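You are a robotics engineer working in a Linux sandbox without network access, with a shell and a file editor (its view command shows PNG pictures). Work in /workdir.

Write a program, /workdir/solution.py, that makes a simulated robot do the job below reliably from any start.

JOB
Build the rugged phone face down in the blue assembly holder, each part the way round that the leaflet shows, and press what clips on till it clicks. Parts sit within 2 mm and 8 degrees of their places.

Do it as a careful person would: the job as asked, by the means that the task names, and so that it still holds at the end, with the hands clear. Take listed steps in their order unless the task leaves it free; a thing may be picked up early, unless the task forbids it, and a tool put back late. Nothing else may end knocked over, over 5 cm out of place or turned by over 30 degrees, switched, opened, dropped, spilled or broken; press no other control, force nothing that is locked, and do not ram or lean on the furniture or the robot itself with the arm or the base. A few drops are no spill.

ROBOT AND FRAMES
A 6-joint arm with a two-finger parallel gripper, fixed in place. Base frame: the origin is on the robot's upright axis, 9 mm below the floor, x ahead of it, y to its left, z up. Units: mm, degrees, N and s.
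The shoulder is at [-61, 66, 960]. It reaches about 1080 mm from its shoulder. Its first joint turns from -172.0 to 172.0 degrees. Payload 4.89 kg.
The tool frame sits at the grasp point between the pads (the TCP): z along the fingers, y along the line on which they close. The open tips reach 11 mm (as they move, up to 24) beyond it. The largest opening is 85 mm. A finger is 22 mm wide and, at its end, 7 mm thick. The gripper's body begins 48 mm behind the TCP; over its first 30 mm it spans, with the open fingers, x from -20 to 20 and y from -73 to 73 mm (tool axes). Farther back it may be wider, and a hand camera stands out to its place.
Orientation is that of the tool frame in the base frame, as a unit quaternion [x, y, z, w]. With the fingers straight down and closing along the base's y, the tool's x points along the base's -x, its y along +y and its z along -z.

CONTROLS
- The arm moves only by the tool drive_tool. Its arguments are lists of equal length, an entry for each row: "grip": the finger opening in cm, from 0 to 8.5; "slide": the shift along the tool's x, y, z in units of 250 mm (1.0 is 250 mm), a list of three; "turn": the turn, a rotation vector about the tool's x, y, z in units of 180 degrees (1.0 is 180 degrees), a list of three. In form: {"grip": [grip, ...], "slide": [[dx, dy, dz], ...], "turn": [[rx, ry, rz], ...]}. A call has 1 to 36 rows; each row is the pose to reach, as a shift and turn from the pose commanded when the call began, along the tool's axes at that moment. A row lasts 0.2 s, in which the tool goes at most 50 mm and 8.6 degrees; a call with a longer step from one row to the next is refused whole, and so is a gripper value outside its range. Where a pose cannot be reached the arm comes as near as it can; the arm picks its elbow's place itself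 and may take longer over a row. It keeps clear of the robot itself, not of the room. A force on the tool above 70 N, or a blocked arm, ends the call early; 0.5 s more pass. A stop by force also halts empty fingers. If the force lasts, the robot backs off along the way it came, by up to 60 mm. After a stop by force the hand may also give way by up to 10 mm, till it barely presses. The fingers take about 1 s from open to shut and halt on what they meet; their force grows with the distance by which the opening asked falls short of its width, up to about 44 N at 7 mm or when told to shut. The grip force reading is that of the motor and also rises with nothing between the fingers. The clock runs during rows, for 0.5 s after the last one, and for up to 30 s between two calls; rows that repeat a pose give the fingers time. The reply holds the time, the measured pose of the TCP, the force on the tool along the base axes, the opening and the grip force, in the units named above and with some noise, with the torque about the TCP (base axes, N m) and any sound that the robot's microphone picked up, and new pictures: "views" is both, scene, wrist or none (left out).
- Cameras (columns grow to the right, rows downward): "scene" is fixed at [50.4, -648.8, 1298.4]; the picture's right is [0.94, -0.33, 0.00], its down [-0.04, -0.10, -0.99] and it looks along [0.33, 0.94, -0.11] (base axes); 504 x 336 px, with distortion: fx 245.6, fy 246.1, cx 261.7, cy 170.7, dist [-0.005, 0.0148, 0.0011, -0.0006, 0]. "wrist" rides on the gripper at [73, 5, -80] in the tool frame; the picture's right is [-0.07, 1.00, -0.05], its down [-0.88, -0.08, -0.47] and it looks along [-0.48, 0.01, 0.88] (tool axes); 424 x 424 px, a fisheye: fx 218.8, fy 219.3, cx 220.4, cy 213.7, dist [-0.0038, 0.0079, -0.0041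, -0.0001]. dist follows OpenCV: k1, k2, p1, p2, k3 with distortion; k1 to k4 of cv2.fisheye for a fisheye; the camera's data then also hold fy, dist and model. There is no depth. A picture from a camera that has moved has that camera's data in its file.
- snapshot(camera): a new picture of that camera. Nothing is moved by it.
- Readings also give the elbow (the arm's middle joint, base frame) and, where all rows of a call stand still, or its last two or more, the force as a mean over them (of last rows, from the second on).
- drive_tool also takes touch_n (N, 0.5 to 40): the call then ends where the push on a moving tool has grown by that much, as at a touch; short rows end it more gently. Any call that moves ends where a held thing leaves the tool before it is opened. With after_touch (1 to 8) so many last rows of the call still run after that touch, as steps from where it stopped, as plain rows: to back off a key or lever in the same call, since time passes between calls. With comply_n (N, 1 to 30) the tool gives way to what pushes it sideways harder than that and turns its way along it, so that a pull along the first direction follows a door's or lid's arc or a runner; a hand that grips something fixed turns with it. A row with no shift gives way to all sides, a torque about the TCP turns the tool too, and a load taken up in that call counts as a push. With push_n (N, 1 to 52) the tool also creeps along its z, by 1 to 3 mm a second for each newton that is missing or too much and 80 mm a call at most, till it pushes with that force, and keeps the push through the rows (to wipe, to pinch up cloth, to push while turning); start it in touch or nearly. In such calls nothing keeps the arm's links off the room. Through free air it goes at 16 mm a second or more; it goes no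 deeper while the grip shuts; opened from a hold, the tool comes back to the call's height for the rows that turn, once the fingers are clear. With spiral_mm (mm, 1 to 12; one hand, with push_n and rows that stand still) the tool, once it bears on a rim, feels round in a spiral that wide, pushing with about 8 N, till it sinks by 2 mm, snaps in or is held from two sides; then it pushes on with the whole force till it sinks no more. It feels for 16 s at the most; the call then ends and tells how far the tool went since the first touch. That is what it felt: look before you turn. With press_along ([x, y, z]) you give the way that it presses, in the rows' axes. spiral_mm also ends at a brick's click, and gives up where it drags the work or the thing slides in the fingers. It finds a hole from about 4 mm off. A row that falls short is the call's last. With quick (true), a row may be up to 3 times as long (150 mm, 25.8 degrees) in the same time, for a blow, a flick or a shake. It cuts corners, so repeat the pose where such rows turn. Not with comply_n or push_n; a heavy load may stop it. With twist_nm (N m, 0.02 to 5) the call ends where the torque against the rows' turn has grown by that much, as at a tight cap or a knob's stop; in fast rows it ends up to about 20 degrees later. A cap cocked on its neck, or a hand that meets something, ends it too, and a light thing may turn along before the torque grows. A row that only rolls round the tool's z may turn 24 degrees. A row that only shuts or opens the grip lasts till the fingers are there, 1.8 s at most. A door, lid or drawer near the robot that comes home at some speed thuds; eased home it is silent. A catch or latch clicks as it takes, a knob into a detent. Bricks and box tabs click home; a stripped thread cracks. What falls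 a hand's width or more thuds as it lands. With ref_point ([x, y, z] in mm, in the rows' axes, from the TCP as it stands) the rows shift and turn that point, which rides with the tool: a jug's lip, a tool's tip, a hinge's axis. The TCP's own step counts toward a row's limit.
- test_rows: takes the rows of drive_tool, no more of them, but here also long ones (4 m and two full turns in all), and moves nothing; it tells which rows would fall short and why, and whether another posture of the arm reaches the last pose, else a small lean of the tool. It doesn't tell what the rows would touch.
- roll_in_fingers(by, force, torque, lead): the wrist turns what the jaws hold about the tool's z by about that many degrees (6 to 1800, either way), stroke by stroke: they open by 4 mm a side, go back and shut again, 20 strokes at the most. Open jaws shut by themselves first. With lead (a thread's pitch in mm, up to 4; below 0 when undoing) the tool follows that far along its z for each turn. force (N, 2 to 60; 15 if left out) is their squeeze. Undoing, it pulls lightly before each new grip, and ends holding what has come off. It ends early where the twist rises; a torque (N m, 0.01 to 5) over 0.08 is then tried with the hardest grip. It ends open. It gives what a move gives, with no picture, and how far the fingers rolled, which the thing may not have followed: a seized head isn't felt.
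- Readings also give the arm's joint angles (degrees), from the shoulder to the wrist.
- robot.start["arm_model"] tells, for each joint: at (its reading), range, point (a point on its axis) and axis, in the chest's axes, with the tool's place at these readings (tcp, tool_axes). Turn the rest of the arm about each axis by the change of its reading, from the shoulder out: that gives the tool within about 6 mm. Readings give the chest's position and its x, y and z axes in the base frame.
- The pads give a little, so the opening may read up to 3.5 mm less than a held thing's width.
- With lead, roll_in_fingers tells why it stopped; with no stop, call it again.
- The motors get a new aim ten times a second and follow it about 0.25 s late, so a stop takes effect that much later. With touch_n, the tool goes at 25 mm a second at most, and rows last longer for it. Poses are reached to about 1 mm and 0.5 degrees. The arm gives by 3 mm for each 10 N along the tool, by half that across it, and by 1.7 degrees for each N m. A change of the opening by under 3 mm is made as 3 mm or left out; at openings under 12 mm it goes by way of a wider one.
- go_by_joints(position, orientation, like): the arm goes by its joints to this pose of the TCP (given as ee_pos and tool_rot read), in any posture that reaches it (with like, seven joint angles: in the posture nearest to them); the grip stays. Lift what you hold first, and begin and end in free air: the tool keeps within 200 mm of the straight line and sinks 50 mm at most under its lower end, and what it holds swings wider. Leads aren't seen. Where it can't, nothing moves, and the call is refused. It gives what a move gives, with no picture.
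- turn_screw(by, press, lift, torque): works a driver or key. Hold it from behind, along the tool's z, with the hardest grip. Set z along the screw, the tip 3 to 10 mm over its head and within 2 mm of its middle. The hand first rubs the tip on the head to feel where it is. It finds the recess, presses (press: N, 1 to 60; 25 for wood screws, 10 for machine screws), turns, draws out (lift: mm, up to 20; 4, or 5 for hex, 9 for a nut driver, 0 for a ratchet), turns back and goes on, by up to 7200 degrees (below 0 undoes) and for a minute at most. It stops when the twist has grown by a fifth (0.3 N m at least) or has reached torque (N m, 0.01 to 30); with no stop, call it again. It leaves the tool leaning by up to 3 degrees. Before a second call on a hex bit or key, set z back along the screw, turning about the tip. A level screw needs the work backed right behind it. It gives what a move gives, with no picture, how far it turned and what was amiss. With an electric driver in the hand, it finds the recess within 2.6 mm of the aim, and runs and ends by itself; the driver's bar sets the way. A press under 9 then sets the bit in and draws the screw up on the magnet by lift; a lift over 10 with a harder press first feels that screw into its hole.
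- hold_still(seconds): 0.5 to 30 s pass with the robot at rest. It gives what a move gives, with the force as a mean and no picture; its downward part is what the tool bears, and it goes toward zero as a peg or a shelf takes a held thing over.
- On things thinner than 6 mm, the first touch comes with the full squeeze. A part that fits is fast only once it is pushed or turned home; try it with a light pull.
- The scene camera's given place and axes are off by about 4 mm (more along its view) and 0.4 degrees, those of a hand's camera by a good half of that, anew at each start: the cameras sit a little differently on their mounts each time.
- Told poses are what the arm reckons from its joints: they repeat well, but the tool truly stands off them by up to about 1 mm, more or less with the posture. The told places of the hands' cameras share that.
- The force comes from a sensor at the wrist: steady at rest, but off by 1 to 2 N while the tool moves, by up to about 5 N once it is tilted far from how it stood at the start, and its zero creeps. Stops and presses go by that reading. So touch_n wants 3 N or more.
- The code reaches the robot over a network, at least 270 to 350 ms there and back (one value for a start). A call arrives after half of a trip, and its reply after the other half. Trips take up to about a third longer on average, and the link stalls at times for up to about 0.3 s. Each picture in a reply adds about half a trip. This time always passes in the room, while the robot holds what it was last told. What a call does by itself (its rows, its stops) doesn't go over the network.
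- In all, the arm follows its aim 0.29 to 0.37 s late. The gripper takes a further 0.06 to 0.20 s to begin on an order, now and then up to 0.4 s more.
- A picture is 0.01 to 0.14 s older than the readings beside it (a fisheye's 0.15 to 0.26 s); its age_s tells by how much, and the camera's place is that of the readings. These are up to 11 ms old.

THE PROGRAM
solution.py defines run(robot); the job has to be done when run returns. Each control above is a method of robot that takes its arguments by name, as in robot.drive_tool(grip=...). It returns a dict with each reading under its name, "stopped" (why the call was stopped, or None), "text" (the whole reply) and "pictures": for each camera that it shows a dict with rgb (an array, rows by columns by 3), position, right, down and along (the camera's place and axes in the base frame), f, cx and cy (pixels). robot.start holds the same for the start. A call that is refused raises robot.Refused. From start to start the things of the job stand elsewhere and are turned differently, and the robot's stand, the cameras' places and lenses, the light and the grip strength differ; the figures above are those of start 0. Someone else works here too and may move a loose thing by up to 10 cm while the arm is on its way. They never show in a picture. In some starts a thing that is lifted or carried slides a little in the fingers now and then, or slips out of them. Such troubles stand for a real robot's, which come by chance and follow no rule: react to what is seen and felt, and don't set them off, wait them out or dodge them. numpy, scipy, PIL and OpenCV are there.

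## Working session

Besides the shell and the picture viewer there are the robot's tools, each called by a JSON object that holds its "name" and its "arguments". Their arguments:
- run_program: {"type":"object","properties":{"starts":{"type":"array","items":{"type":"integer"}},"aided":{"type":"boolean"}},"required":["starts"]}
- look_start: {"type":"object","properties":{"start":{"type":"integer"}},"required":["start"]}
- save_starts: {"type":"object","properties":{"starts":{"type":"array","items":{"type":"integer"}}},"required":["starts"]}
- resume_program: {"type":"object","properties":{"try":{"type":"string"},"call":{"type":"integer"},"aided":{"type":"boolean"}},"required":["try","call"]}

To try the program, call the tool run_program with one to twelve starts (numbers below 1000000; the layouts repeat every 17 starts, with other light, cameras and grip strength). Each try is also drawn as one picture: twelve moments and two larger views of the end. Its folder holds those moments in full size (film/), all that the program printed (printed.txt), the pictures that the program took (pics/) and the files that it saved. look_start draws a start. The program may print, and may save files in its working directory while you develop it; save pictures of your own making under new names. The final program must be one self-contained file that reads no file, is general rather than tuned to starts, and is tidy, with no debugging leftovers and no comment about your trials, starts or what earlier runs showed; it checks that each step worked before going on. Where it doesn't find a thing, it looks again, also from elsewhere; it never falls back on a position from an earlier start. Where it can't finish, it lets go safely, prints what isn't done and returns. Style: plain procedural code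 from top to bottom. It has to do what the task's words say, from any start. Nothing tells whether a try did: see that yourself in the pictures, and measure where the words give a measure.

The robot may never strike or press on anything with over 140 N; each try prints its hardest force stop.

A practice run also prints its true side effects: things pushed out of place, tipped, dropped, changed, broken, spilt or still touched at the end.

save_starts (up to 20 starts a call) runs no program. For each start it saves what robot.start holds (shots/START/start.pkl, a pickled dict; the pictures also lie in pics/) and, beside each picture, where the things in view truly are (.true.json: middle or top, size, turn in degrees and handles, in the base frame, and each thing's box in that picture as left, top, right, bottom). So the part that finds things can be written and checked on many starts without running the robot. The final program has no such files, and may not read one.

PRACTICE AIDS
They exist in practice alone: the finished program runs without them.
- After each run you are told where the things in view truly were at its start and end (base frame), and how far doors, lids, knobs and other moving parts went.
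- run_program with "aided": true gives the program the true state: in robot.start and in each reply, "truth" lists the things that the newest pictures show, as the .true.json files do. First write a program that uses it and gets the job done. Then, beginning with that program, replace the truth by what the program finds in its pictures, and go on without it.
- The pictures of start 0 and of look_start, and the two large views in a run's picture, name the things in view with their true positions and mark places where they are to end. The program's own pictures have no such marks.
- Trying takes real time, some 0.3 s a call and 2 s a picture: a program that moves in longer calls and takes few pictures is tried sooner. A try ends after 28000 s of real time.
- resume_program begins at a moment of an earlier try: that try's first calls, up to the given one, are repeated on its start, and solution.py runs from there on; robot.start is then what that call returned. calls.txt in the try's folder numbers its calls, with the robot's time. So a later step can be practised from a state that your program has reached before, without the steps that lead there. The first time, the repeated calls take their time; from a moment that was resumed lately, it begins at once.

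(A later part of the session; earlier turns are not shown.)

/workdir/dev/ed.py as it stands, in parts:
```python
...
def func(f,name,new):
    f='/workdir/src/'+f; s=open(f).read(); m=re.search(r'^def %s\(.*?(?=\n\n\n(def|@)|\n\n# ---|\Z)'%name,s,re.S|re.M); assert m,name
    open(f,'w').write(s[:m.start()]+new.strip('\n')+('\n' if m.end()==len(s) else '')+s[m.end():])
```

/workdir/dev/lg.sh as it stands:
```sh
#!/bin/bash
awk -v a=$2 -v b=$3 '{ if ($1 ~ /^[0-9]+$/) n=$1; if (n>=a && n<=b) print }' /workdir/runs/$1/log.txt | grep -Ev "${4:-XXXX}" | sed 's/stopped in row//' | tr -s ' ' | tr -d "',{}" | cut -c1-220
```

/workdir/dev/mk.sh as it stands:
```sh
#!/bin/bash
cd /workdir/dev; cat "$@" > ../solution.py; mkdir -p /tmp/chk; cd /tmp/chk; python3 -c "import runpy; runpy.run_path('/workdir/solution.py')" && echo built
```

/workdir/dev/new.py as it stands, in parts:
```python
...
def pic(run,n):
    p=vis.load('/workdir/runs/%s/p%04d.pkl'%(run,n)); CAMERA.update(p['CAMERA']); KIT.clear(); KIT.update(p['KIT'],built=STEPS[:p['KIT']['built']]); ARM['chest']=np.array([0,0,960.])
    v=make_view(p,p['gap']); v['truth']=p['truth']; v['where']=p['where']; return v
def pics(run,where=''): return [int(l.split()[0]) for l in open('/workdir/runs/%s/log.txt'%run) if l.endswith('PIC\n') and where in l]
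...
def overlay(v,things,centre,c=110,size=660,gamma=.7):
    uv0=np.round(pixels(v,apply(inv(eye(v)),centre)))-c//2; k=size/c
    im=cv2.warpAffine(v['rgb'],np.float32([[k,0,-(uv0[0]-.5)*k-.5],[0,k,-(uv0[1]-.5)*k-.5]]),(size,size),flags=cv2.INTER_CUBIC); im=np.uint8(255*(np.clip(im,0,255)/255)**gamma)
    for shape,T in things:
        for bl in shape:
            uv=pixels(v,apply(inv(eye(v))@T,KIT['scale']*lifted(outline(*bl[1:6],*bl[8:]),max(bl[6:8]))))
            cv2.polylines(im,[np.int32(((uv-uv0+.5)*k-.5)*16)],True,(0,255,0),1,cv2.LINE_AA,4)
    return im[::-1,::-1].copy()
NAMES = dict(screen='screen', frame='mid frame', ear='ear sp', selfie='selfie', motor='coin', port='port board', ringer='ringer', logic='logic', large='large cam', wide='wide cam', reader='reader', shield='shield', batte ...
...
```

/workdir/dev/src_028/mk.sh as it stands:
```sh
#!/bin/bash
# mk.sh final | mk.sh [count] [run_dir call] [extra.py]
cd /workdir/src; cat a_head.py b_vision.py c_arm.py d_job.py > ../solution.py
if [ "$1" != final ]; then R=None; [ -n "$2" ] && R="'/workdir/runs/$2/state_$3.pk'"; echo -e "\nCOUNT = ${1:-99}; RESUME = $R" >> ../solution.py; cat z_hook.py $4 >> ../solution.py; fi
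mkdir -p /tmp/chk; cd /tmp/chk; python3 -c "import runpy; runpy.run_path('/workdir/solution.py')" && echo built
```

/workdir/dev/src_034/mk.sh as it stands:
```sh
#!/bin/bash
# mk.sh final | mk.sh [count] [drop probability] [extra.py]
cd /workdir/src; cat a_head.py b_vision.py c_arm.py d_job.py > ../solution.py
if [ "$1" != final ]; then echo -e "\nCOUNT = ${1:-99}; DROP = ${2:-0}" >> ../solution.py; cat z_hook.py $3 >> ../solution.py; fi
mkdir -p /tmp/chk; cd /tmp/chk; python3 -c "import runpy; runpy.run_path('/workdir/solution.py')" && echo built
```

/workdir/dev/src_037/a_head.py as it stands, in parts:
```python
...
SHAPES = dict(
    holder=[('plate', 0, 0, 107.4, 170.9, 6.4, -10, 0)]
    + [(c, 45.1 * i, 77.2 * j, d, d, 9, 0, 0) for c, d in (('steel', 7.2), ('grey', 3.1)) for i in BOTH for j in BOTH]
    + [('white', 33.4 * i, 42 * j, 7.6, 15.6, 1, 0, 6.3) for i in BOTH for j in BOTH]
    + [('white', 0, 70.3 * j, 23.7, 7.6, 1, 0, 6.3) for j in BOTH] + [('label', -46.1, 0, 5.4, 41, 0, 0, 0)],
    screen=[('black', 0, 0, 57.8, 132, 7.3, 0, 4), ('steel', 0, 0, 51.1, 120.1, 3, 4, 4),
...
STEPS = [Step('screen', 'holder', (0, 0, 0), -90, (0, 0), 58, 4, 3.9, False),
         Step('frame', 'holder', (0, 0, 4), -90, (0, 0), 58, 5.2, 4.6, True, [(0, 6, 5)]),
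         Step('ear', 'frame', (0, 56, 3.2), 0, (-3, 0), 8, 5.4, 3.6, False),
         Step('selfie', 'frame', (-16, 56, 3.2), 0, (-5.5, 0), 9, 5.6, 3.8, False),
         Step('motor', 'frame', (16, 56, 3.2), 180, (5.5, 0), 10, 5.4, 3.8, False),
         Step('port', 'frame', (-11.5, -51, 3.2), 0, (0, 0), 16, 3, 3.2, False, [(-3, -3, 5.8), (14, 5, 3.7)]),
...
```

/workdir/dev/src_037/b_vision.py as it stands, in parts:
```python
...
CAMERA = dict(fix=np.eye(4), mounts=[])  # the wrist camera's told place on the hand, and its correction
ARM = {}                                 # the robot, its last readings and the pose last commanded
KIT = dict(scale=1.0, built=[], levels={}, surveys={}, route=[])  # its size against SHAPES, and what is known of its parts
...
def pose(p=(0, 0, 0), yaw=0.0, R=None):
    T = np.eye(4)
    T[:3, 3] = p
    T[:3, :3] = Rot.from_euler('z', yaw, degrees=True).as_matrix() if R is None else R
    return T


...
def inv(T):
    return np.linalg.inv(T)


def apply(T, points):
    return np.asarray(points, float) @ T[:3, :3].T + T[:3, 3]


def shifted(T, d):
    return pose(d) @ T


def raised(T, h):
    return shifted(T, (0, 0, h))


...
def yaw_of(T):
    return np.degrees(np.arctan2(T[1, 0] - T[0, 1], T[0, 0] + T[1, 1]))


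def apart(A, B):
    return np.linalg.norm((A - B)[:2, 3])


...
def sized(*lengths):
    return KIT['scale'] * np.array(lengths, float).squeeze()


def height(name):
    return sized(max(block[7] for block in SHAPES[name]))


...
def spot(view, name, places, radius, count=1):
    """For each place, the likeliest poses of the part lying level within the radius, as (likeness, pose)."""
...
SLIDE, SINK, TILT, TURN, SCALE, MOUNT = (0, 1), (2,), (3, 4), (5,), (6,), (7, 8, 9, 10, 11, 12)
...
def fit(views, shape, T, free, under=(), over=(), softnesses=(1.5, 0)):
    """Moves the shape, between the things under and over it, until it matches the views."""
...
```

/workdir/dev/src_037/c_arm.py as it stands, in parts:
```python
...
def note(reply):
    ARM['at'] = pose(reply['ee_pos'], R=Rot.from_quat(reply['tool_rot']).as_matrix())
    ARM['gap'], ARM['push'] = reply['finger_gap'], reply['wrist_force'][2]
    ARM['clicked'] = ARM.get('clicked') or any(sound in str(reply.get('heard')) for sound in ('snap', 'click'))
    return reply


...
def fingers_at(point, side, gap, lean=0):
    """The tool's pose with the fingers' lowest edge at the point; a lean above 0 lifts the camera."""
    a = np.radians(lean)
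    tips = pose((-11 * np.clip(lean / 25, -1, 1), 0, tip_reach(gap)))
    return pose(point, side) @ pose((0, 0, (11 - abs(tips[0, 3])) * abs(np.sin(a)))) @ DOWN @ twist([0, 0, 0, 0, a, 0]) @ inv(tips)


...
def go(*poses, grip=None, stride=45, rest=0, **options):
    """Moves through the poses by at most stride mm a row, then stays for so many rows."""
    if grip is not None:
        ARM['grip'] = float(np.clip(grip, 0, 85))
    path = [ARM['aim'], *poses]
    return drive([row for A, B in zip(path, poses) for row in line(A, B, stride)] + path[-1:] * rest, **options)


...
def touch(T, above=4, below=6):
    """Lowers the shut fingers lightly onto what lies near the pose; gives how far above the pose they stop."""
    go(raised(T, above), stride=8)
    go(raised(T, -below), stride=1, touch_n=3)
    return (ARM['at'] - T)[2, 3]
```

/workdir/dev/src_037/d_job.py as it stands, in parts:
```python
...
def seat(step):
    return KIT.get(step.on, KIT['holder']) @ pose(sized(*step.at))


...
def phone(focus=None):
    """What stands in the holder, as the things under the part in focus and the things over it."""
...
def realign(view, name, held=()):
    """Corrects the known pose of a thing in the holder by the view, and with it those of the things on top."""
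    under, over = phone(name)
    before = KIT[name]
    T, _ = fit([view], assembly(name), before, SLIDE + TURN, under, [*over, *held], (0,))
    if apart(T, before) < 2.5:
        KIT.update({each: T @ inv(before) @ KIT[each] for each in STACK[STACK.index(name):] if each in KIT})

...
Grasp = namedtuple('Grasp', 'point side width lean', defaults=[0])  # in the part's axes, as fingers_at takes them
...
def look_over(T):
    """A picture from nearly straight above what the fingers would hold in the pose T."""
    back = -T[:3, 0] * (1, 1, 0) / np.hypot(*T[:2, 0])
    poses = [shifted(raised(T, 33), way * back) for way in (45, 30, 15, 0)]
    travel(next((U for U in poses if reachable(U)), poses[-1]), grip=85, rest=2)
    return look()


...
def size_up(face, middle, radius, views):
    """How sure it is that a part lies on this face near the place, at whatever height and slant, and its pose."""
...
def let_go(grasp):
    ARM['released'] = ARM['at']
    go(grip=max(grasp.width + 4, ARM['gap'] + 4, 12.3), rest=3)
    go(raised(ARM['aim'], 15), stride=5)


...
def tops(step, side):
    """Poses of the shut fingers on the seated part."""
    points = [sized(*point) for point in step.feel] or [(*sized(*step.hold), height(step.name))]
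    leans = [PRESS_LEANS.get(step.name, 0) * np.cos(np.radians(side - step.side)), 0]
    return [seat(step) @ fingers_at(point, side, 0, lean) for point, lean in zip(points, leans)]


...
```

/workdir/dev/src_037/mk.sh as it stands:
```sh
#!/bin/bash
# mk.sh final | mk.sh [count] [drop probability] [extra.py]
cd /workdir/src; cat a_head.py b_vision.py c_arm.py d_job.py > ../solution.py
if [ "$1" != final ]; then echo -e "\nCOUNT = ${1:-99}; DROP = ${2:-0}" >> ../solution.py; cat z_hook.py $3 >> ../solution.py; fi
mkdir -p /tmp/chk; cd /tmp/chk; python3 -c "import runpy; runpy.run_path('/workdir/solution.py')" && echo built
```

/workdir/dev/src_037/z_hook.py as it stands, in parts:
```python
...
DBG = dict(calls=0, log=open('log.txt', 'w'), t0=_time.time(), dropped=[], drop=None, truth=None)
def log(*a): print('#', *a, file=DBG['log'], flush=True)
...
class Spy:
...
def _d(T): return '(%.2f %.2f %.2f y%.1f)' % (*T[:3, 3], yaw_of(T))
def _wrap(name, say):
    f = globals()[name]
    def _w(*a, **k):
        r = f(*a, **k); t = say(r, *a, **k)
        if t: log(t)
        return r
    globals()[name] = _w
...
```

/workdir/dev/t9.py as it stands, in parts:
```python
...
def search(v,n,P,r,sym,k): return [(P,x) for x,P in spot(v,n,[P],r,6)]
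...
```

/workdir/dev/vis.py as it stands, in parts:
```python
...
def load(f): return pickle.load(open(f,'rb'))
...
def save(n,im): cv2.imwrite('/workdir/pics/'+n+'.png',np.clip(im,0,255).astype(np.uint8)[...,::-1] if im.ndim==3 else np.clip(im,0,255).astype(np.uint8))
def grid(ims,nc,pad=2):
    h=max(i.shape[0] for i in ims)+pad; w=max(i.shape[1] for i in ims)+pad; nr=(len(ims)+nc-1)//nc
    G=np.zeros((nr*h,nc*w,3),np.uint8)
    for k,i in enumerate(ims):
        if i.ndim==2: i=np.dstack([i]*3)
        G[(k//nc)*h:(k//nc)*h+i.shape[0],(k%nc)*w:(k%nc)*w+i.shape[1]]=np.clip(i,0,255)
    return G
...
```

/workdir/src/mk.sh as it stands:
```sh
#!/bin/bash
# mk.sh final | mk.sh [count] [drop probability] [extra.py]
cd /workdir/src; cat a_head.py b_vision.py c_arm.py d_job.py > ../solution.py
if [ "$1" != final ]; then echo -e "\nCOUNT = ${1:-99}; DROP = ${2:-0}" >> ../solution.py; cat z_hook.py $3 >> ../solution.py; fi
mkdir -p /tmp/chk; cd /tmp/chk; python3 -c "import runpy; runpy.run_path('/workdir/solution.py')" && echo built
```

{"name": "resume_program", "arguments": {"try": "037_start208", "call": 488, "aided": true}}

```text
start 208: the program ran to its end; ended at 1009 s after 10 calls; force stops 0; side effects: rp shield is still touched; rp sim is still touched; picture: runs/040_start208/film.png
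truly, at the start (base frame, mm): touch screen module middle [561.0, 670.0, 746.0], turned -86.0 degrees; logic board middle [692.0, 679.0, 745.0], turned 105.0 degrees; green port board middle [619.0, 246.0, 748.0], turned 89.0 degrees; rugged phone battery middle [701.0, 593.0, 747.0], turned -86.0 degrees; metal mid frame middle [566.0, 584.0, 746.0], turned -86.0 degrees; orange link strip middle [707.0, 508.0, 746.0], turned -86.0 degrees; orange back shell middle [571.0, 499.0, 749.0], turned -86.0 degrees; black lens guard middle [608.0, 165.0, 747.0], turned -98.0 degrees; black column foot middle [570.0, -172.0, 754.0], turned -89.0 degrees; square microscope column middle [639.0, -64.0, 755.0], turned -89.0 degrees; white focus mount middle [689.0, -170.0, 762.0], turned -89.0 degrees; stand parts board middle [690.0, -135.0, 738.0], turned -89.0 degrees
truly, at the end (base frame, mm): logic board middle [734.0, 358.0, 749.0], turned -89.0 degrees; ear speaker middle [758.0, 359.0, 751.0], turned 91.0 degrees; ringer speaker middle [653.0, 344.0, 751.0], turned 90.0 degrees; green port board middle [652.0, 369.0, 751.0], turned -90.0 degrees; rugged phone battery middle [689.0, 358.0, 751.0], turned -89.0 degrees; metal mid frame middle [703.0, 358.0, 747.0], turned -89.0 degrees; blue wide camera middle [742.0, 358.0, 753.0], turned 90.0 degrees; orange link strip middle [690.0, 360.0, 753.0], turned -89.0 degrees; orange back shell middle [571.0, 499.0, 749.0], turned -86.0 degrees; black lens guard middle [608.0, 165.0, 747.0], turned -98.0 degrees; black rubber bumper middle [569.0, 250.0, 748.0], turned -98.0 degrees; black rubber bumper middle [561.0, 198.0, 748.0], turned -98.0 degrees; black rubber bumper middle [672.0, 235.0, 748.0], turned -84.0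 degrees; module board middle [633.0, 161.0, 738.0], turned -98.0 degrees; leaflet middle [953.0, 324.0, 856.0], turned -95.0 degrees; phone parts board middle [620.0, 588.0, 741.0], turned -86.0 degrees
0 [720.3 359.3 779.1] 12.0 0.9 [([689.0, 360.0, 755.0], -89.0, 0)]
3 [720.4 359.6 778.9] 16.1 2.4 [([690.0, 360.0, 753.0], -89.0, 2)]
```

```bash
cd /workdir/dev; cat > t38.py <<'E'
from new import *
import re,pickle
from collections import defaultdict
res=defaultdict(dict)
for d in sorted(glob.glob('/workdir/runs/03[46]_*')):
    run=d.split('/')[-1]; L=open(d+'/log.txt').read().split('\n'); allp=pics(run); tr={}
    def truth(n):
        if n not in tr: p=vis.load(d+'/p%04d.pkl'%n); tr[n]=(p['truth'] or [],p['at'],p['KIT']['holder'])
        return tr[n]
    for l in L:
        if l.endswith(' place PIC'): n=int(l.split()[0]); last=None
        if re.match(r"\d+ place [\d.]+ ",l) and last is None: last=np.array(re.search(r'\[(.*?)\]',l).group(1).split(','),float)
        m=re.match(r'# STATE (\w+) (\d+)',l)
        if m and m.group(1) not in ('holder','bumper'):
            name=m.group(1); t,at,H=truth(n); a=[x for x in t if NAMES[name] in x['name']]
            later=[x for k in allp if int(m.group(2))<k<int(m.group(2))+45 for x in truth(k)[0] if NAMES[name] in x['name']]
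            if a and later: res[name][run]=((np.array(a[0]['centre'])+last-at[:3,3]-later[0]['centre'])@H[:3,:3])[:2]
for k,v in res.items():
    e=np.array(list(v.values())); print(k,len(e),e.mean(0),e.std(0))
pickle.dump(dict(res),open('aim.pk','wb'))
for r in res['link']: print(r,res['link'][r],np.mean([res[k][r] for k in ('large','reader','shield','battery','logic') if r in res[k]],0),res['wide'].get(r))
E
python3 t38.py
```

```text
screen 20 [ 0.18 -0.01] [0.41 0.53]
frame 20 [ 0.12 -0.18] [0.45 0.53]
ear 20 [-0.02  0.05] [0.4  0.56]
selfie 20 [ 0.01 -0.17] [0.5  0.44]
motor 20 [0.03 0.19] [0.54 0.67]
port 20 [0.21 0.17] [0.61 0.52]
ringer 20 [-0.17 -0.07] [0.5  0.48]
logic 20 [-0.06  0.08] [0.69 0.36]
large 20 [0.01 0.07] [0.41 0.55]
wide 20 [ 0.35 -0.05] [0.42 0.64]
reader 20 [0.11 0.11] [0.6  0.75]
shield 18 [-0.19  0.47] [0.55 0.56]
battery 18 [ 0.02 -0.06] [0.63 0.44]
link 18 [-0.52  0.54] [0.98 0.75]
shell 18 [-0.12 -0.19] [0.53 0.56]
guard 18 [ 0.08 -0.1 ] [0.53 0.74]
034_start0 [ 1.87 -0.52] [-0.07  0.53] [ 1.05 -0.87]
034_start10 [0.22 1.54] [-0.13  0.29] [ 0.73 -0.22]
034_start11 [-0.31  0.8 ] [0.04 0.06] [0.1 0. ]
034_start12 [-1.02  0.9 ] [0.43 0.08] [ 0.2  -0.02]
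034_start15 [-0.2   1.32] [-0.34 -0.01] [-0.09  0.11]
034_start16 [-0.97  0.83] [ 0.22 -0.03] [ 0.47 -0.82]
034_start2 [0.77 0.37] [-0.41  0.08] [ 0.52 -0.15]
034_start3 [-0.7   0.93] [-0.59  0.28] [ 0.12 -1.09]
034_start5 [-1.75  0.66] [-0.14  0.49] [ 0.41 -1.04]
034_start6 [0.05 1.1 ] [ 0.06 -0.42] [0.34 0.78]
034_start7 [ 0.28 -0.41] [0.28 0.35] [ 0.29 -0.12]
034_start9 [-0.7   0.83] [0.3  0.34] [0.1  0.01]
036_start103 [-0.59  1.26] [-0.25  0.34] [1.07 0.7 ]
036_start110 [-0.88  0.93] [ 0.16 -0.21] [-0.14  0.49]
036_start111 [-1.37 -1.17] [-0.04  0.02] [-0.26 -0.33]
036_start113 [-1.01  1.09] [-0.46  0.01] [-0.41  1.  ]
036_start115 [-0.25 -0.48] [0.18 0.34] [1.01 1.  ]
036_start116 [-2.73 -0.25] [ 0.22 -0.2 ] [ 0.92 -0.89]
```

```bash
cd /workdir/dev; cat > t39.py <<'E'
from new import *
import re
for d in sorted(glob.glob('/workdir/runs/03[46]_*')):
    run=d.split('/')[-1]; L=open(d+'/log.txt').read().split('\n'); allp=pics(run)
    def tl(k,name): return [x for x in vis.load(d+'/p%04d.pkl'%k)['truth'] or [] if name in x['name']]
    for l in L:
        if l.endswith(' place PIC'): n=int(l.split()[0]); last=None
        if re.match(r"\d+ place [\d.]+ ",l) and last is None: last=np.array(re.search(r'\[(.*?)\]',l).group(1).split(','),float)
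        m=re.match(r'# STATE link (\d+)',l)
        if m:
            ks=[k for k in allp if int(m.group(1))<k<int(m.group(1))+45 and tl(k,'link')]
            p=vis.load(d+'/p%04d.pkl'%n); s=p['KIT']['scale']; R=p['KIT']['frame'][:3,:3]
            def origin(k):
                o=[np.array(t['centre'])-R@(s*np.add(st.at,(0,31.5,0) if st.on=='logic' else 0)) for st in STEPS[1:13] for t in tl(k,NAMES[st.name])]
                return np.mean(o,0)
            a=tl(n,'link')[0]; z=tl(ks[0],'link')[0]; nom=s*np.array((-1.4,-13.6,0))
            print(run,'hand',((a['centre']+last-p['at'][:3,3]-origin(n))@R-nom)[:2],'y%.1f t%d'%(a['yaw']-yaw_of(p['KIT']['frame']),a['tilt']),'seated',((z['centre']-origin(ks[0]))@R-nom)[:2],'y%.1f'%(z['yaw']-yaw_of(p['KIT']['frame'])))
E
python3 t39.py
```

```text
034_start0 hand [-0.19  0.02] y1.2 t1 seated [-2.41  0.28] y-2.8
034_start10 hand [-0.23  1.24] y0.7 t0 seated [-0.95 -0.22] y-0.3
034_start11 hand [-0.97  0.59] y0.8 t1 seated [-0.72 -0.3 ] y-0.2
034_start12 hand [-1.7   0.52] y0.3 t1 seated [-0.73 -0.17] y-0.7
034_start15 hand [-0.23  1.23] y0.3 t1 seated [-0.32 -0.21] y0.3
034_start16 hand [-1.34  0.33] y-0.9 t0 seated [-0.58 -0.07] y0.1
034_start2 hand [-1.03  0.78] y0.0 t3 seated [-1.2   0.56] y0.0
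034_start3 hand [-1.14  0.26] y-0.1 t0 seated [-0.91 -0.43] y-0.1
034_start5 hand [-1.54  0.32] y-0.4 t3 seated [-0.44 -0.17] y-0.4
034_start6 hand [-1.35  0.96] y0.2 t0 seated [-1.61 -0.26] y-0.8
034_start7 hand [-0.32 -0.06] y0.2 t0 seated [-0.57  0.15] y0.2
034_start9 hand [-1.4   0.67] y-0.8 t3 seated [-0.87 -0.13] y0.2
036_start103 hand [-0.2   1.47] y0.7 t3 seated [-0.15  0.4 ] y0.7
036_start110 hand [-0.78  0.57] y-0.2 t0 seated [-0.52 -0.38] y-0.2
036_start111 hand [ 0.16 -1.57] y-0.1 t2 seated [ 1.24 -0.46] y2.9
036_start113 hand [-0.88  0.9 ] y0.5 t1 seated [-0.04  0.03] y0.5
036_start115 hand [-0.95  0.11] y0.0 t3 seated [-0.55  0.55] y0.0
036_start116 hand [-0.95  0.31] y-0.3 t0 seated [1.5  0.59] y1.7
```

```bash
cd /workdir/dev; cat > t40.py <<'E'
from new import *
import re
from collections import defaultdict
res=defaultdict(list); hand_=defaultdict(list); seat_=defaultdict(list)
for d in sorted(glob.glob('/workdir/runs/03[1-6]_*')):
    run=d.split('/')[-1]; L=open(d+'/log.txt').read().split('\n'); done=set(); allp=pics(run)
    for l in L:
        m=re.match(r'# @(\d+) plan \((.*) y(.*)\)',l)
        if m:
            p=vis.load(d+'/p%04d.pkl'%int(m.group(1))); name=STEPS[p['KIT']['built']].name; KIT['scale']=p['KIT']['scale']
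            P=pose(np.array(m.group(2).split(),float),float(m.group(3))); t=[x for x in p['truth'] or [] if NAMES[name] in x['name']]
            if t and name!='bumper':
                e=np.array(t[0]['centre'])-P[:3,3]-(0,0,height(name)/2)
                if abs(e).max()<4: res[name].append([*(e@pose(yaw=-90)[:3,:3]),(t[0]['yaw']-yaw_of(P)+45)%90-45])
        m=re.match(r'# STATE (\w+) (\d+)',l)
        if m and m.group(1) not in ('holder','bumper') and run[:3] in ('034','036'):
            name=m.group(1); K=vis.load(d+'/state_%s.pk'%m.group(2))[0]
            for k in allp:
                if int(m.group(2))<k<int(m.group(2))+45:
                    t=[x for x in vis.load(d+'/p%04d.pkl'%k)['truth'] or [] if NAMES[name] in x['name']]
                    if t: seat_[name].append([*(apply(inv(K[name]),t[0]['centre'])-(0,0,height(name)/2)),(t[0]['yaw']-yaw_of(K[name])+45)%90-45]); break
for k,v in res.items(): print(k,len(v),'pick',np.mean(v,0),np.std(v,0),'seat',np.mean(seat_[k],0),np.std(seat_[k],0), abs(np.array(seat_[k]))[:,3].max().round(1))
E
python3 t40.py
```

```text
screen 41 pick [ 0.01 -0.12  0.44 -0.04] [0.55 0.57 0.59 0.33] seat [-0.35  0.05  0.34  0.04] [0.6  0.52 0.43 0.31] 0.7
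frame 39 pick [-0.03 -0.25  0.37  0.02] [0.52 0.44 0.53 0.36] seat [-0.25  0.18  0.48  0.03] [0.54 0.6  0.37 0.28] 0.5
ear 33 pick [ 0.09 -0.14  0.69 -0.07] [0.49 0.55 0.62 0.51] seat [-0.3   0.06  0.52  0.04] [0.53 0.61 0.54 0.3 ] 0.5
selfie 31 pick [ 0.06 -0.1   0.43  0.15] [0.55 0.38 0.46 1.11] seat [-0.09  0.09  0.28  0.05] [0.53 0.5  0.51 0.36] 0.6
port 34 pick [ 0.05 -0.11  0.59  0.44] [0.64 0.59 0.94 1.33] seat [-0.19 -0.02  0.38  0.02] [0.64 0.75 0.55 0.46] 0.9
ringer 30 pick [-0.12 -0.11  0.31  0.1 ] [0.52 0.39 0.55 0.45] seat [-0.25  0.03  0.28 -0.18] [0.47 0.58 0.51 0.29] 0.6
logic 43 pick [-0.17 -0.05  0.33  0.01] [0.51 0.53 0.49 0.34] seat [-0.14 -0.07  0.07  0.  ] [0.62 0.33 0.42 0.32] 0.6
large 21 pick [-0.17 -0.26  0.47 -0.28] [0.52 0.38 0.37 1.2 ] seat [-0.27 -0.17  0.55  0.15] [0.48 0.52 0.55 0.42] 1.0
wide 21 pick [-0.05 -0.13  0.47  0.3 ] [0.5  0.44 0.37 1.03] seat [-0.51  0.13  0.55  0.13] [0.56 0.77 0.55 0.26] 0.7
reader 21 pick [-0.04 -0.11  0.53 -0.13] [0.55 0.41 0.49 0.49] seat [-0.37 -0.18  0.38  0.07] [0.58 0.81 0.49 0.36] 0.7
shield 21 pick [-0.15  0.03  0.53  0.13] [0.47 0.37 0.49 0.38] seat [-0.1  -0.26  0.37 -0.07] [0.74 0.56 0.49 0.59] 1.1
battery 27 pick [ 0.09 -0.22  0.47 -0.06] [0.48 0.55 0.53 0.34] seat [-0.18 -0.09  0.35 -0.04] [0.5  0.49 0.51 0.36] 0.9
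link 25 pick [-0.22 -0.24  0.44  0.15] [0.81 0.6  0.76 0.33] seat [-0.25 -0.35  0.37  0.06] [1.01 0.65 0.49 1.02] 3.0
shell 19 pick [-0.21 -0.39  0.6  -0.09] [0.5  0.4  0.54 0.32] seat [-0.04 -0.31  0.39  0.08] [0.59 0.48 0.44 0.41] 1.0
motor 27 pick [-0.07 -0.21  0.8   0.44] [ 0.42  0.52  0.42 19.15] seat [-0.2  -0.12  0.52  2.03] [ 0.59  0.7   0.5  18.44] 44.5
guard 18 pick [-0.13 -0.14  0.59  0.08] [0.51 0.44 0.5  0.34] seat [-0.12  0.19  0.59  0.09] [0.6  0.7  0.57 0.29] 0.6
```

```bash
cd /workdir/dev; cat > e41.py <<'E'
from ed import *
func('d_job.py','seated','''
def lies_straight(step, side):
    """The link may swing aside as it drops in. Looks where it lies, and slides it to its seat under the shut fingers."""
    shape, middle = SHAPES[step.name], fingers_at(sized(1.55, -10, 5.2), side, 0)
    for attempt in range(6):
        view = look_over(seat(step) @ fingers_at(sized(*step.hold, 0), step.side, 0))
        P, quality = fit([view], shape, spot(view, step.name, [seat(step)], 15)[0][1], SLIDE + TURN, sum(phone(), []))
        for base in ('frame', step.on):
            realign(view, base, [(shape, P)])
        plug, tail = (apart(P @ pose(sized(*b[1:3], 0)), seat(step) @ pose(sized(*b[1:3], 0))) for b in shape[:2])
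        if quality < 0.55 or max(plug, tail) > 25:
            break
        if max(plug, 0.7 * tail) < 0.8 + 0.1 * attempt:
            return True
        go(raised(P @ middle, 12), grip=0, rest=5)
        touch(P @ middle, 6)
        go(ARM['aim'], seat(step) @ inv(P) @ ARM['aim'], stride=1, rest=3, push_n=3)
        go(raised(ARM['aim'], 12), stride=6)
    return False


def seated(step, side):
    if step.name == 'link' and not lies_straight(step, side):
        return False
    top, *others = tops(step, side)
    down = (clicks_home if step.clips else lies_flat)(top) and all(map(lies_flat, others))
    return down and (step.name != 'link' or lies_straight(step, side))
''')
E
python3 e41.py; cd ..; cat > src/x_link.py <<'E'

def run(robot):
    K, C, _, _ = _pk.load(open('/workdir/runs/037_start208/state_468.pk', 'rb')); KIT.update(K, built=STEPS[:K['built']]); CAMERA.update(C)
    note(robot.start); ARM.update(robot=Spy(robot), aim=ARM['at'], grip=5.9, chest=np.array([0, 0, 960.]))
    step = STEPS[13]
    _wrap('realign', lambda r, v, base, held: base == 'logic' and print(_d(inv(seat(step)) @ held[0][1]), [(t['centre'], t['yaw'], t['tilt']) for t in v['truth'] if 'link' in t['name']]))
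    let_go(Grasp((0, 0, 0), -90, 12))
    print(seated(step, -90), ARM['clicked'])
    M = seat(step) @ fingers_at(sized(1.55, -10, 5.2), -90, 0)
    go(raised(M, 12), grip=0, rest=5); touch(M, 6)
    go(ARM['aim'], shifted(ARM['aim'], (0, 2.5, 0)), stride=1, rest=3, push_n=3); go(raised(ARM['aim'], 12), stride=6)
    print(lies_straight(step, -90))
E
python3 - <<'E'
import pickle,base64
s=open('/workdir/src/x_link.py').read()
b=base64.b64encode(open('/workdir/runs/037_start208/state_468.pk','rb').read()).decode()
open('/workdir/src/x_link2.py','w').write(s.replace("_pk.load(open('/workdir/runs/037_start208/state_468.pk', 'rb'))","_pk.loads(__import__('base64').b64decode('%s'))"%b))
E
src/mk.sh 99 0 x_link2.py
```

```text
built
```

{"name": "resume_program", "arguments": {"try": "037_start208", "call": 488, "aided": true}}

```text
start 208: the program ran to its end; ended at 1013 s after 11 calls; force stops 0; side effects: none; picture: runs/041_start208/film.png
truly, at the start (base frame, mm): touch screen module middle [561.0, 670.0, 746.0], turned -86.0 degrees; logic board middle [692.0, 679.0, 745.0], turned 105.0 degrees; green port board middle [619.0, 246.0, 748.0], turned 89.0 degrees; rugged phone battery middle [701.0, 593.0, 747.0], turned -86.0 degrees; metal mid frame middle [566.0, 584.0, 746.0], turned -86.0 degrees; orange link strip middle [707.0, 508.0, 746.0], turned -86.0 degrees; orange back shell middle [571.0, 499.0, 749.0], turned -86.0 degrees; black lens guard middle [608.0, 165.0, 747.0], turned -98.0 degrees; black column foot middle [570.0, -172.0, 754.0], turned -89.0 degrees; square microscope column middle [639.0, -64.0, 755.0], turned -89.0 degrees; white focus mount middle [689.0, -170.0, 762.0], turned -89.0 degrees; stand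 parts board middle [690.0, -135.0, 738.0], turned -89.0 degrees
truly, at the end (base frame, mm): logic board middle [735.0, 359.0, 749.0], turned -89.0 degrees; red selfie camera middle [758.0, 375.0, 751.0], turned -90.0 degrees; ear speaker middle [758.0, 359.0, 751.0], turned 90.0 degrees; coin motor middle [759.0, 343.0, 751.0], turned -1.0 degrees; ringer speaker middle [653.0, 345.0, 751.0], turned 90.0 degrees; green port board middle [653.0, 370.0, 751.0], turned -89.0 degrees; rugged phone battery middle [689.0, 359.0, 751.0], turned -89.0 degrees; metal mid frame middle [703.0, 359.0, 747.0], turned -89.0 degrees; large camera middle [742.0, 375.0, 753.0], turned -90.0 degrees; blue wide camera middle [742.0, 359.0, 753.0], turned 90.0 degrees; copper shield can middle [738.0, 343.0, 752.0], turned -90.0 degrees; white card reader middle [726.0, 374.0, 752.0], turned -90.0 degrees; orange link strip middle [701.0, 354.0, 754.0], turned 94.0 degrees; orange back shell middle [571.0, 499.0, 749.0], turned -86.0 degrees; black lens guard middle [608.0, 165.0, 747.0], turned -98.0 degrees; black rubber bumper middle [569.0, 250.0, 748.0], turned -98.0 degrees
(6.47 11.42 0.00 y-173.1) [([701.0, 352.0, 754.0], 95.0, 172)]
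False False
(4.91 10.21 0.00 y-174.6) [([701.0, 354.0, 754.0], 94.0, 172)]
False
```

```bash
cd /workdir; cat > dev/xs.sh <<'E'
#!/bin/bash
# xs.sh state.pk file.py : dev build whose restore(robot, grip) loads that state
cd /workdir; python3 - "$1" "$2" <<'P'
import base64,sys
b=base64.b64encode(open('/workdir/runs/'+sys.argv[1],'rb').read()).decode()
open('/workdir/src/x_tmp.py','w').write('''
def restore(robot, grip):
    K, C, A, _ = _pk.loads(__import__('base64').b64decode('%s')); KIT.update(K, built=STEPS[:K['built']]); CAMERA.update(C)
    note(robot.start); ARM.update(robot=Spy(robot), aim=ARM['at'], grip=grip, chest=A['chest']); DBG['rng'] = np.random.default_rng(0)
'''%b+open(sys.argv[2]).read())
P
src/mk.sh 99 0 x_tmp.py
E
chmod +x dev/xs.sh
sed -i 's/    let_go(Grasp((0, 0, 0), -90, 12))/    look(); let_go(Grasp((0, 0, 0), -90, 12))/' src/x_link2.py; src/mk.sh 99 0 x_link2.py
```

```text
built
```

{"name": "resume_program", "arguments": {"try": "037_start208", "call": 488, "aided": true}}

```text
start 208: the program ran to its end; ended at 1091 s after 52 calls; force stops 0; side effects: none; picture: runs/042_start208/film.png
truly, at the start (base frame, mm): touch screen module middle [561.0, 670.0, 746.0], turned -86.0 degrees; logic board middle [692.0, 679.0, 745.0], turned 105.0 degrees; green port board middle [619.0, 246.0, 748.0], turned 89.0 degrees; rugged phone battery middle [701.0, 593.0, 747.0], turned -86.0 degrees; metal mid frame middle [566.0, 584.0, 746.0], turned -86.0 degrees; orange link strip middle [707.0, 508.0, 746.0], turned -86.0 degrees; orange back shell middle [571.0, 499.0, 749.0], turned -86.0 degrees; black lens guard middle [608.0, 165.0, 747.0], turned -98.0 degrees; black column foot middle [570.0, -172.0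, 754.0], turned -89.0 degrees; square microscope column middle [639.0, -64.0, 755.0], turned -89.0 degrees; white focus mount middle [689.0, -170.0, 762.0], turned -89.0 degrees; stand parts board middle [690.0, -135.0, 738.0], turned -89.0 degrees
truly, at the end (base frame, mm): logic board middle [734.0, 359.0, 749.0], turned -90.0 degrees; red selfie camera middle [758.0, 376.0, 751.0], turned -89.0 degrees; ear speaker middle [758.0, 359.0, 751.0], turned 91.0 degrees; coin motor middle [759.0, 344.0, 751.0], turned -1.0 degrees; ringer speaker middle [653.0, 345.0, 751.0], turned 91.0 degrees; green port board middle [653.0, 369.0, 751.0], turned -89.0 degrees; rugged phone battery middle [689.0, 358.0, 751.0], turned -89.0 degrees; metal mid frame middle [703.0, 359.0, 747.0], turned -89.0 degrees; large camera middle [742.0, 375.0, 753.0], turned -90.0 degrees; blue wide camera middle [742.0, 359.0, 753.0], turned 90.0 degrees; copper shield can middle [737.0, 344.0, 752.0], turned -90.0 degrees; white card reader middle [725.0, 375.0, 752.0], turned -90.0 degrees; orange link strip middle [690.0, 362.0, 752.0], turned -90.0 degrees; orange back shell middle [571.0, 499.0, 749.0], turned -86.0 degrees; black lens guard middle [608.0, 165.0, 747.0], turned -98.0 degrees; black rubber bumper middle [569.0, 250.0, 748.0], turned -98.0 degrees
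(-7.83 8.81 0.00 y-14.5) [([698.0, 367.0, 754.0], -104.0, 0)]
(-1.13 0.39 0.00 y-2.4) [([689.0, 362.0, 753.0], -92.0, 3)]
(-0.81 0.74 0.00 y-1.5) [([689.0, 361.0, 753.0], -91.0, 2)]
(-0.41 0.65 0.00 y-0.6) [([689.0, 361.0, 753.0], -90.0, 2)]
(-0.43 -4.06 0.00 y-1.3) [([689.0, 361.0, 752.0], -90.0, 0)]
(-0.23 0.51 0.00 y-0.4) [([690.0, 361.0, 752.0], -90.0, 0)]
True True
(-0.26 0.46 0.00 y-0.4) [([690.0, 362.0, 752.0], -90.0, 0)]
True
```

```bash
cd /workdir/dev; cat > t41.py <<'E'
from new import *
import re
step=STEPS[13]; S=SHAPES['link']; ims=[]
def blocks(v,P,under):
    out=[]
    for k in (0,1):
        Q,q=fit([v],S[k:k+1],P,SLIDE,under,[(S[2:],P)],(0,)); out+=list((inv(P)@Q)[:2,3])
    Q,q=fit([v],S[2:],P,SLIDE,list(under)+[(S[:2],P)],[],(0,)); return out+list((inv(P)@Q)[:2,3])
for n in pics('042_start208','look_over'):
    v=pic('042_start208',n); under=sum(phone(),[])
    s,P0=spot(v,'link',[seat(step)],15)[0]
    r=[fit([v],S,U,SLIDE+TURN,under) for U in (P0,seat(step))]
    print(n,'%.2f'%s,b(inv(seat(step))@P0),[(b(inv(seat(step))@P),round(q,2)) for P,q in r],np.array(blocks(v,r[1][0],under)))
    if len(ims)<2 and n>25: ims+=[overlay(v,[(S,r[1][0])]*(len(ims)==0),seat(step)[:3,3],170,760)]
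vis.save('a',vis.grid(ims,2))
o=[]
for d in sorted(glob.glob('/workdir/runs/03[47]_*')):
    run=d.split('/')[-1]; t=open(d+'/log.txt').read().split('STATE battery')[1]
    m=re.search(r'# @(\d+) plan \((.*) y(.*)\)',t); v=pic(run,int(m.group(1))-2)
    P,_=fit([v],S,pose(np.array(m.group(2).split(),float),float(m.group(3))),SLIDE+TURN); o.append(blocks(v,P,[]))
print(np.median(o,0),np.std(o,0))
E
python3 t41.py
```

```text
5 0.50 (-9.1 9.2 0.0 y-14.4) [('(-8.0 9.9 0.0 y-14.4)', np.float64(0.71)), ('(-1.9 2.7 0.0 y1.8)', np.float64(0.3))] [ 0.21  0.77  0.05 -0.64 -0.25 -0.  ]
12 0.51 (-1.8 0.0 0.0 y-0.7) [('(-1.6 -0.6 0.0 y-2.7)', np.float64(0.7)), ('(-1.6 -0.6 0.0 y-2.7)', np.float64(0.7))] [-0.29 -0.05 -0.03  0.01 -0.   -0.09]
19 0.51 (0.0 1.8 0.0 y-0.4) [('(-0.7 0.6 0.0 y-1.4)', np.float64(0.84)), ('(-0.7 0.6 0.0 y-1.3)', np.float64(0.84))] [-0.12 -0.64 -0.11 -0.04  0.01 -0.01]
26 0.50 (0.0 1.8 0.0 y-0.4) [('(-0.4 0.5 0.0 y-0.4)', np.float64(0.85)), ('(-0.4 0.5 0.0 y-0.5)', np.float64(0.85))] [ 0.14 -0.5  -0.16  0.05  0.01  0.  ]
38 0.48 (-1.9 -5.5 0.0 y-0.6) [('(-1.0 -4.0 0.0 y-1.4)', np.float64(0.65)), ('(-0.9 0.5 0.0 y-0.6)', np.float64(0.82))] [ 0.04 -1.61 -0.06 -0.02  0.    0.01]
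45 0.51 (0.0 1.8 0.0 y-0.5) [('(-0.1 1.7 0.0 y-0.2)', np.float64(0.7)), ('(-0.1 1.7 0.0 y-0.2)', np.float64(0.7))] [-0.32 -2.8  -0.   -0.08  0.    0.  ]
52 0.50 (0.0 1.8 0.0 y-0.7) [('(-0.5 0.6 0.0 y-0.9)', np.float64(0.82)), ('(-0.5 0.6 0.0 y-0.9)', np.float64(0.82))] [-0.11 -2.63 -0.12 -0.05  0.03  0.14]
[-0.07 -0.29  0.01  0.04  0.    0.  ] [0.05 0.23 0.03 0.19 0.01 0.07]
```

View /workdir/pics/a.png

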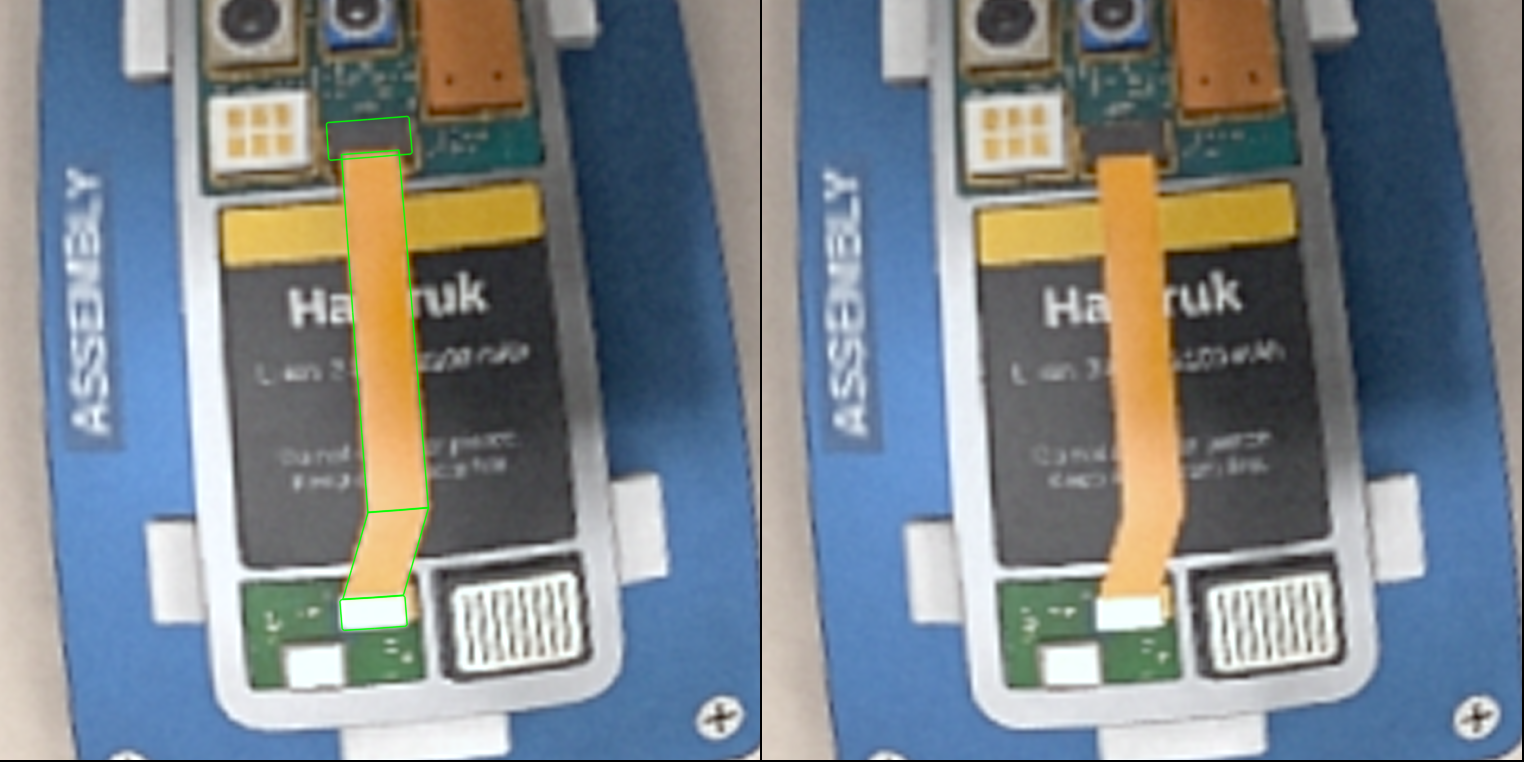

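```bash
cd /workdir/dev; ./lg.sh 037_start211 518 595 'fit|settle|survey|look|sz|TRACK|travel' | sed 's/retrieve.//; s/ [0-9.]* touch_n: 4//' | cut -c1-130 | head -42; python3 - <<'E'
from new import *
ims=[]
for n in (525,527,529):
    v=pic('037_start211',n); ims.append(overlay(v,[],KIT['holder'][:3,3]+(25,52,0),130,500))
vis.save('a',vis.grid(ims,3))
E
```

```text
519 pick [718.9 540.6 779.2] F [-0.62 1.17 0.19] gap 18.4 18.4 0.0 
520 pick [718.9 540.5 772.9] F [-0.6 1.5 0.7] gap 18.4 18.4 0.0 6: TOUCH
521 pick 1119.5 [719.1 540.2 773.4] F [-0.81 1.02 0.89] gap 5.4 5.6 0.1 3: the held thing left the tool; the commanded pose is now
522 pick 1121.5 [719.0 540.3 773.4] F [-0.62 1.29 0.09] gap 18.4 18.8 0.1 
523 pick 1123.3 [719.1 540.1 803.0] F [-0.9 1.0 -0.8] gap 18.4 18.8 0.0 
# @523 PICKFAIL
# rescue s270 l0 at 1 28 c0.18
535 pick [708.9 536.2 780.7] F [-0.59 1.8 -0.2] gap 18.4 18.8 0.1 
536 pick [708.8 536.4 777.9] F [-1.0 1.3 0.6] gap 18.4 18.8 0.1 4: TOUCH
537 pick 1158.3 [709.2 536.6 808.0] F [-1.1 1.1 -0.6] gap 18.4 18.8 0.1 
# @537 PICKFAIL
# rescue s270 l-2 at 1 40 c0.29
549 pick [715.6 546.5 778.0] F [-0.63 1.33 -0.11] gap 18.4 18.0 0.2 
550 pick [715.9 546.4 776.9] F [-0.3 1.5 1.0] gap 18.4 18.0 0.0 4: TOUCH
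551 pick 1193.0 [715.9 546.6 806.2] F [-0.8 1.8 -0.7] gap 18.4 18.0 0.1 
# @551 PICKFAIL
# rescue s270 l0 at 1 24 c0.37
563 pick [705.5 534.3 781.6] F [-0.58 1.56 -0.02] gap 18.4 18.8 0.0 
564 pick [705.3 534.7 777.9] F [-0.3 2.0 0.7] gap 18.4 18.8 0.1 5: TOUCH
565 pick 1227.3 [705.6 534.7 808.0] F [-0.8 1.6 -0.7] gap 18.4 18.8 0.1 
# @565 PICKFAIL
# rescue s270 l-2 at 1 40 c0.46
577 pick [714.4 546.7 777.9] F [-0.8 1.67 -0.37] gap 18.4 18.4 0.0 
578 pick [714.5 546.7 777.4] F [-0.2 2.1 0.7] gap 18.4 18.4 0.1 3: TOUCH
579 pick 1261.3 [714.8 546.9 807.3] F [-0.9 1.8 -0.4] gap 18.4 18.4 0.0 
# @579 PICKFAIL
# rescue s270 l0 at 1 32 c0.52
591 pick [709.4 541.6 779.8] F [-0.67 1.75 -0.16] gap 18.4 18.4 0.1 
592 pick [709.3 541.8 772.4] F [-0.6 1.6 0.5] gap 18.4 18.4 0.0 5: TOUCH
593 pick 1296.0 [709.3 541.8 772.5] F [-0.81 1.48 -0.03] gap 5.4 11.6 56.7 
594 pick 1297.4 [709.3 541.9 784.2] F [-0.4 1.2 -0.6] gap 5.4 11.6 56.2 
# picked gap 11.6
```

View /workdir/pics/a.png

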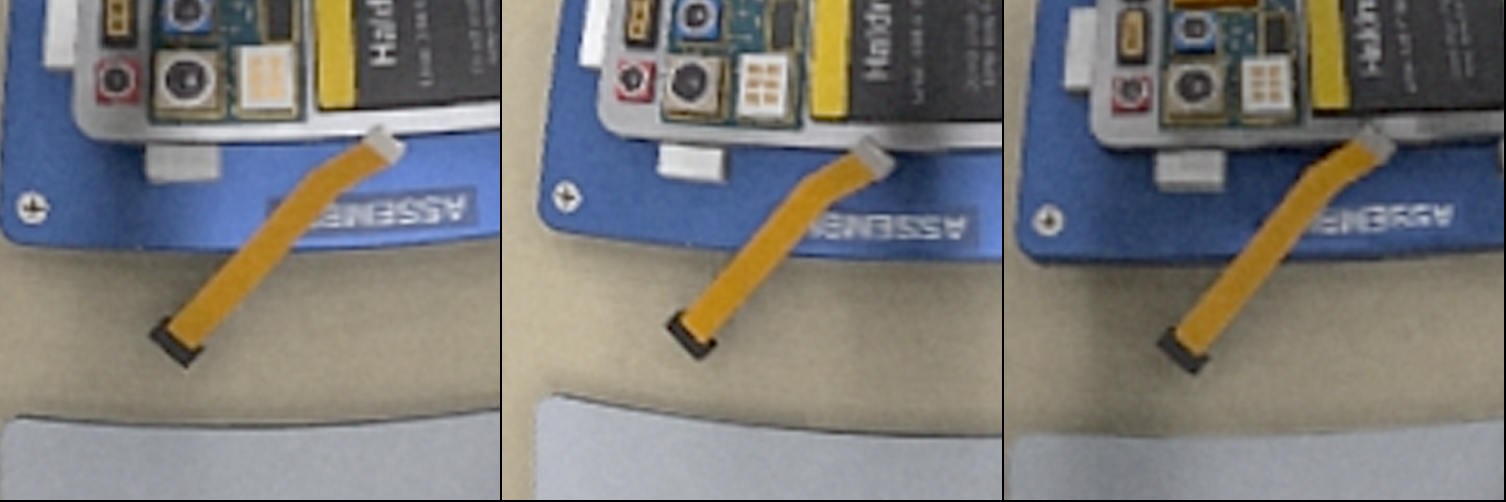

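```bash
cd /workdir/dev; python3 - <<'E'
from new import *
vs=[pic('037_start211',n) for n in range(525,534,2)]
s,P=size_up('link',pose(KIT['holder'][:3,3]+(18,52,0)),18,vs); print(s,P, KIT['holder'][:3,3], apply(P,sized(1.55,33,0)))
vis.save('a',vis.grid([overlay(v,[(SHAPES['link'],P)],KIT['holder'][:3,3]+(25,52,0),100,400) for v in vs[:4]],4))
E
```

```text
0.7253958720315243 [[  0.75   0.62   0.22 685.18]
 [ -0.65   0.75   0.12 513.77]
 [ -0.09  -0.23   0.97 753.86]
 [  0.     0.     0.     1.  ]] [666.83 461.88 755.4 ] [706.06 536.69 746.29]
```

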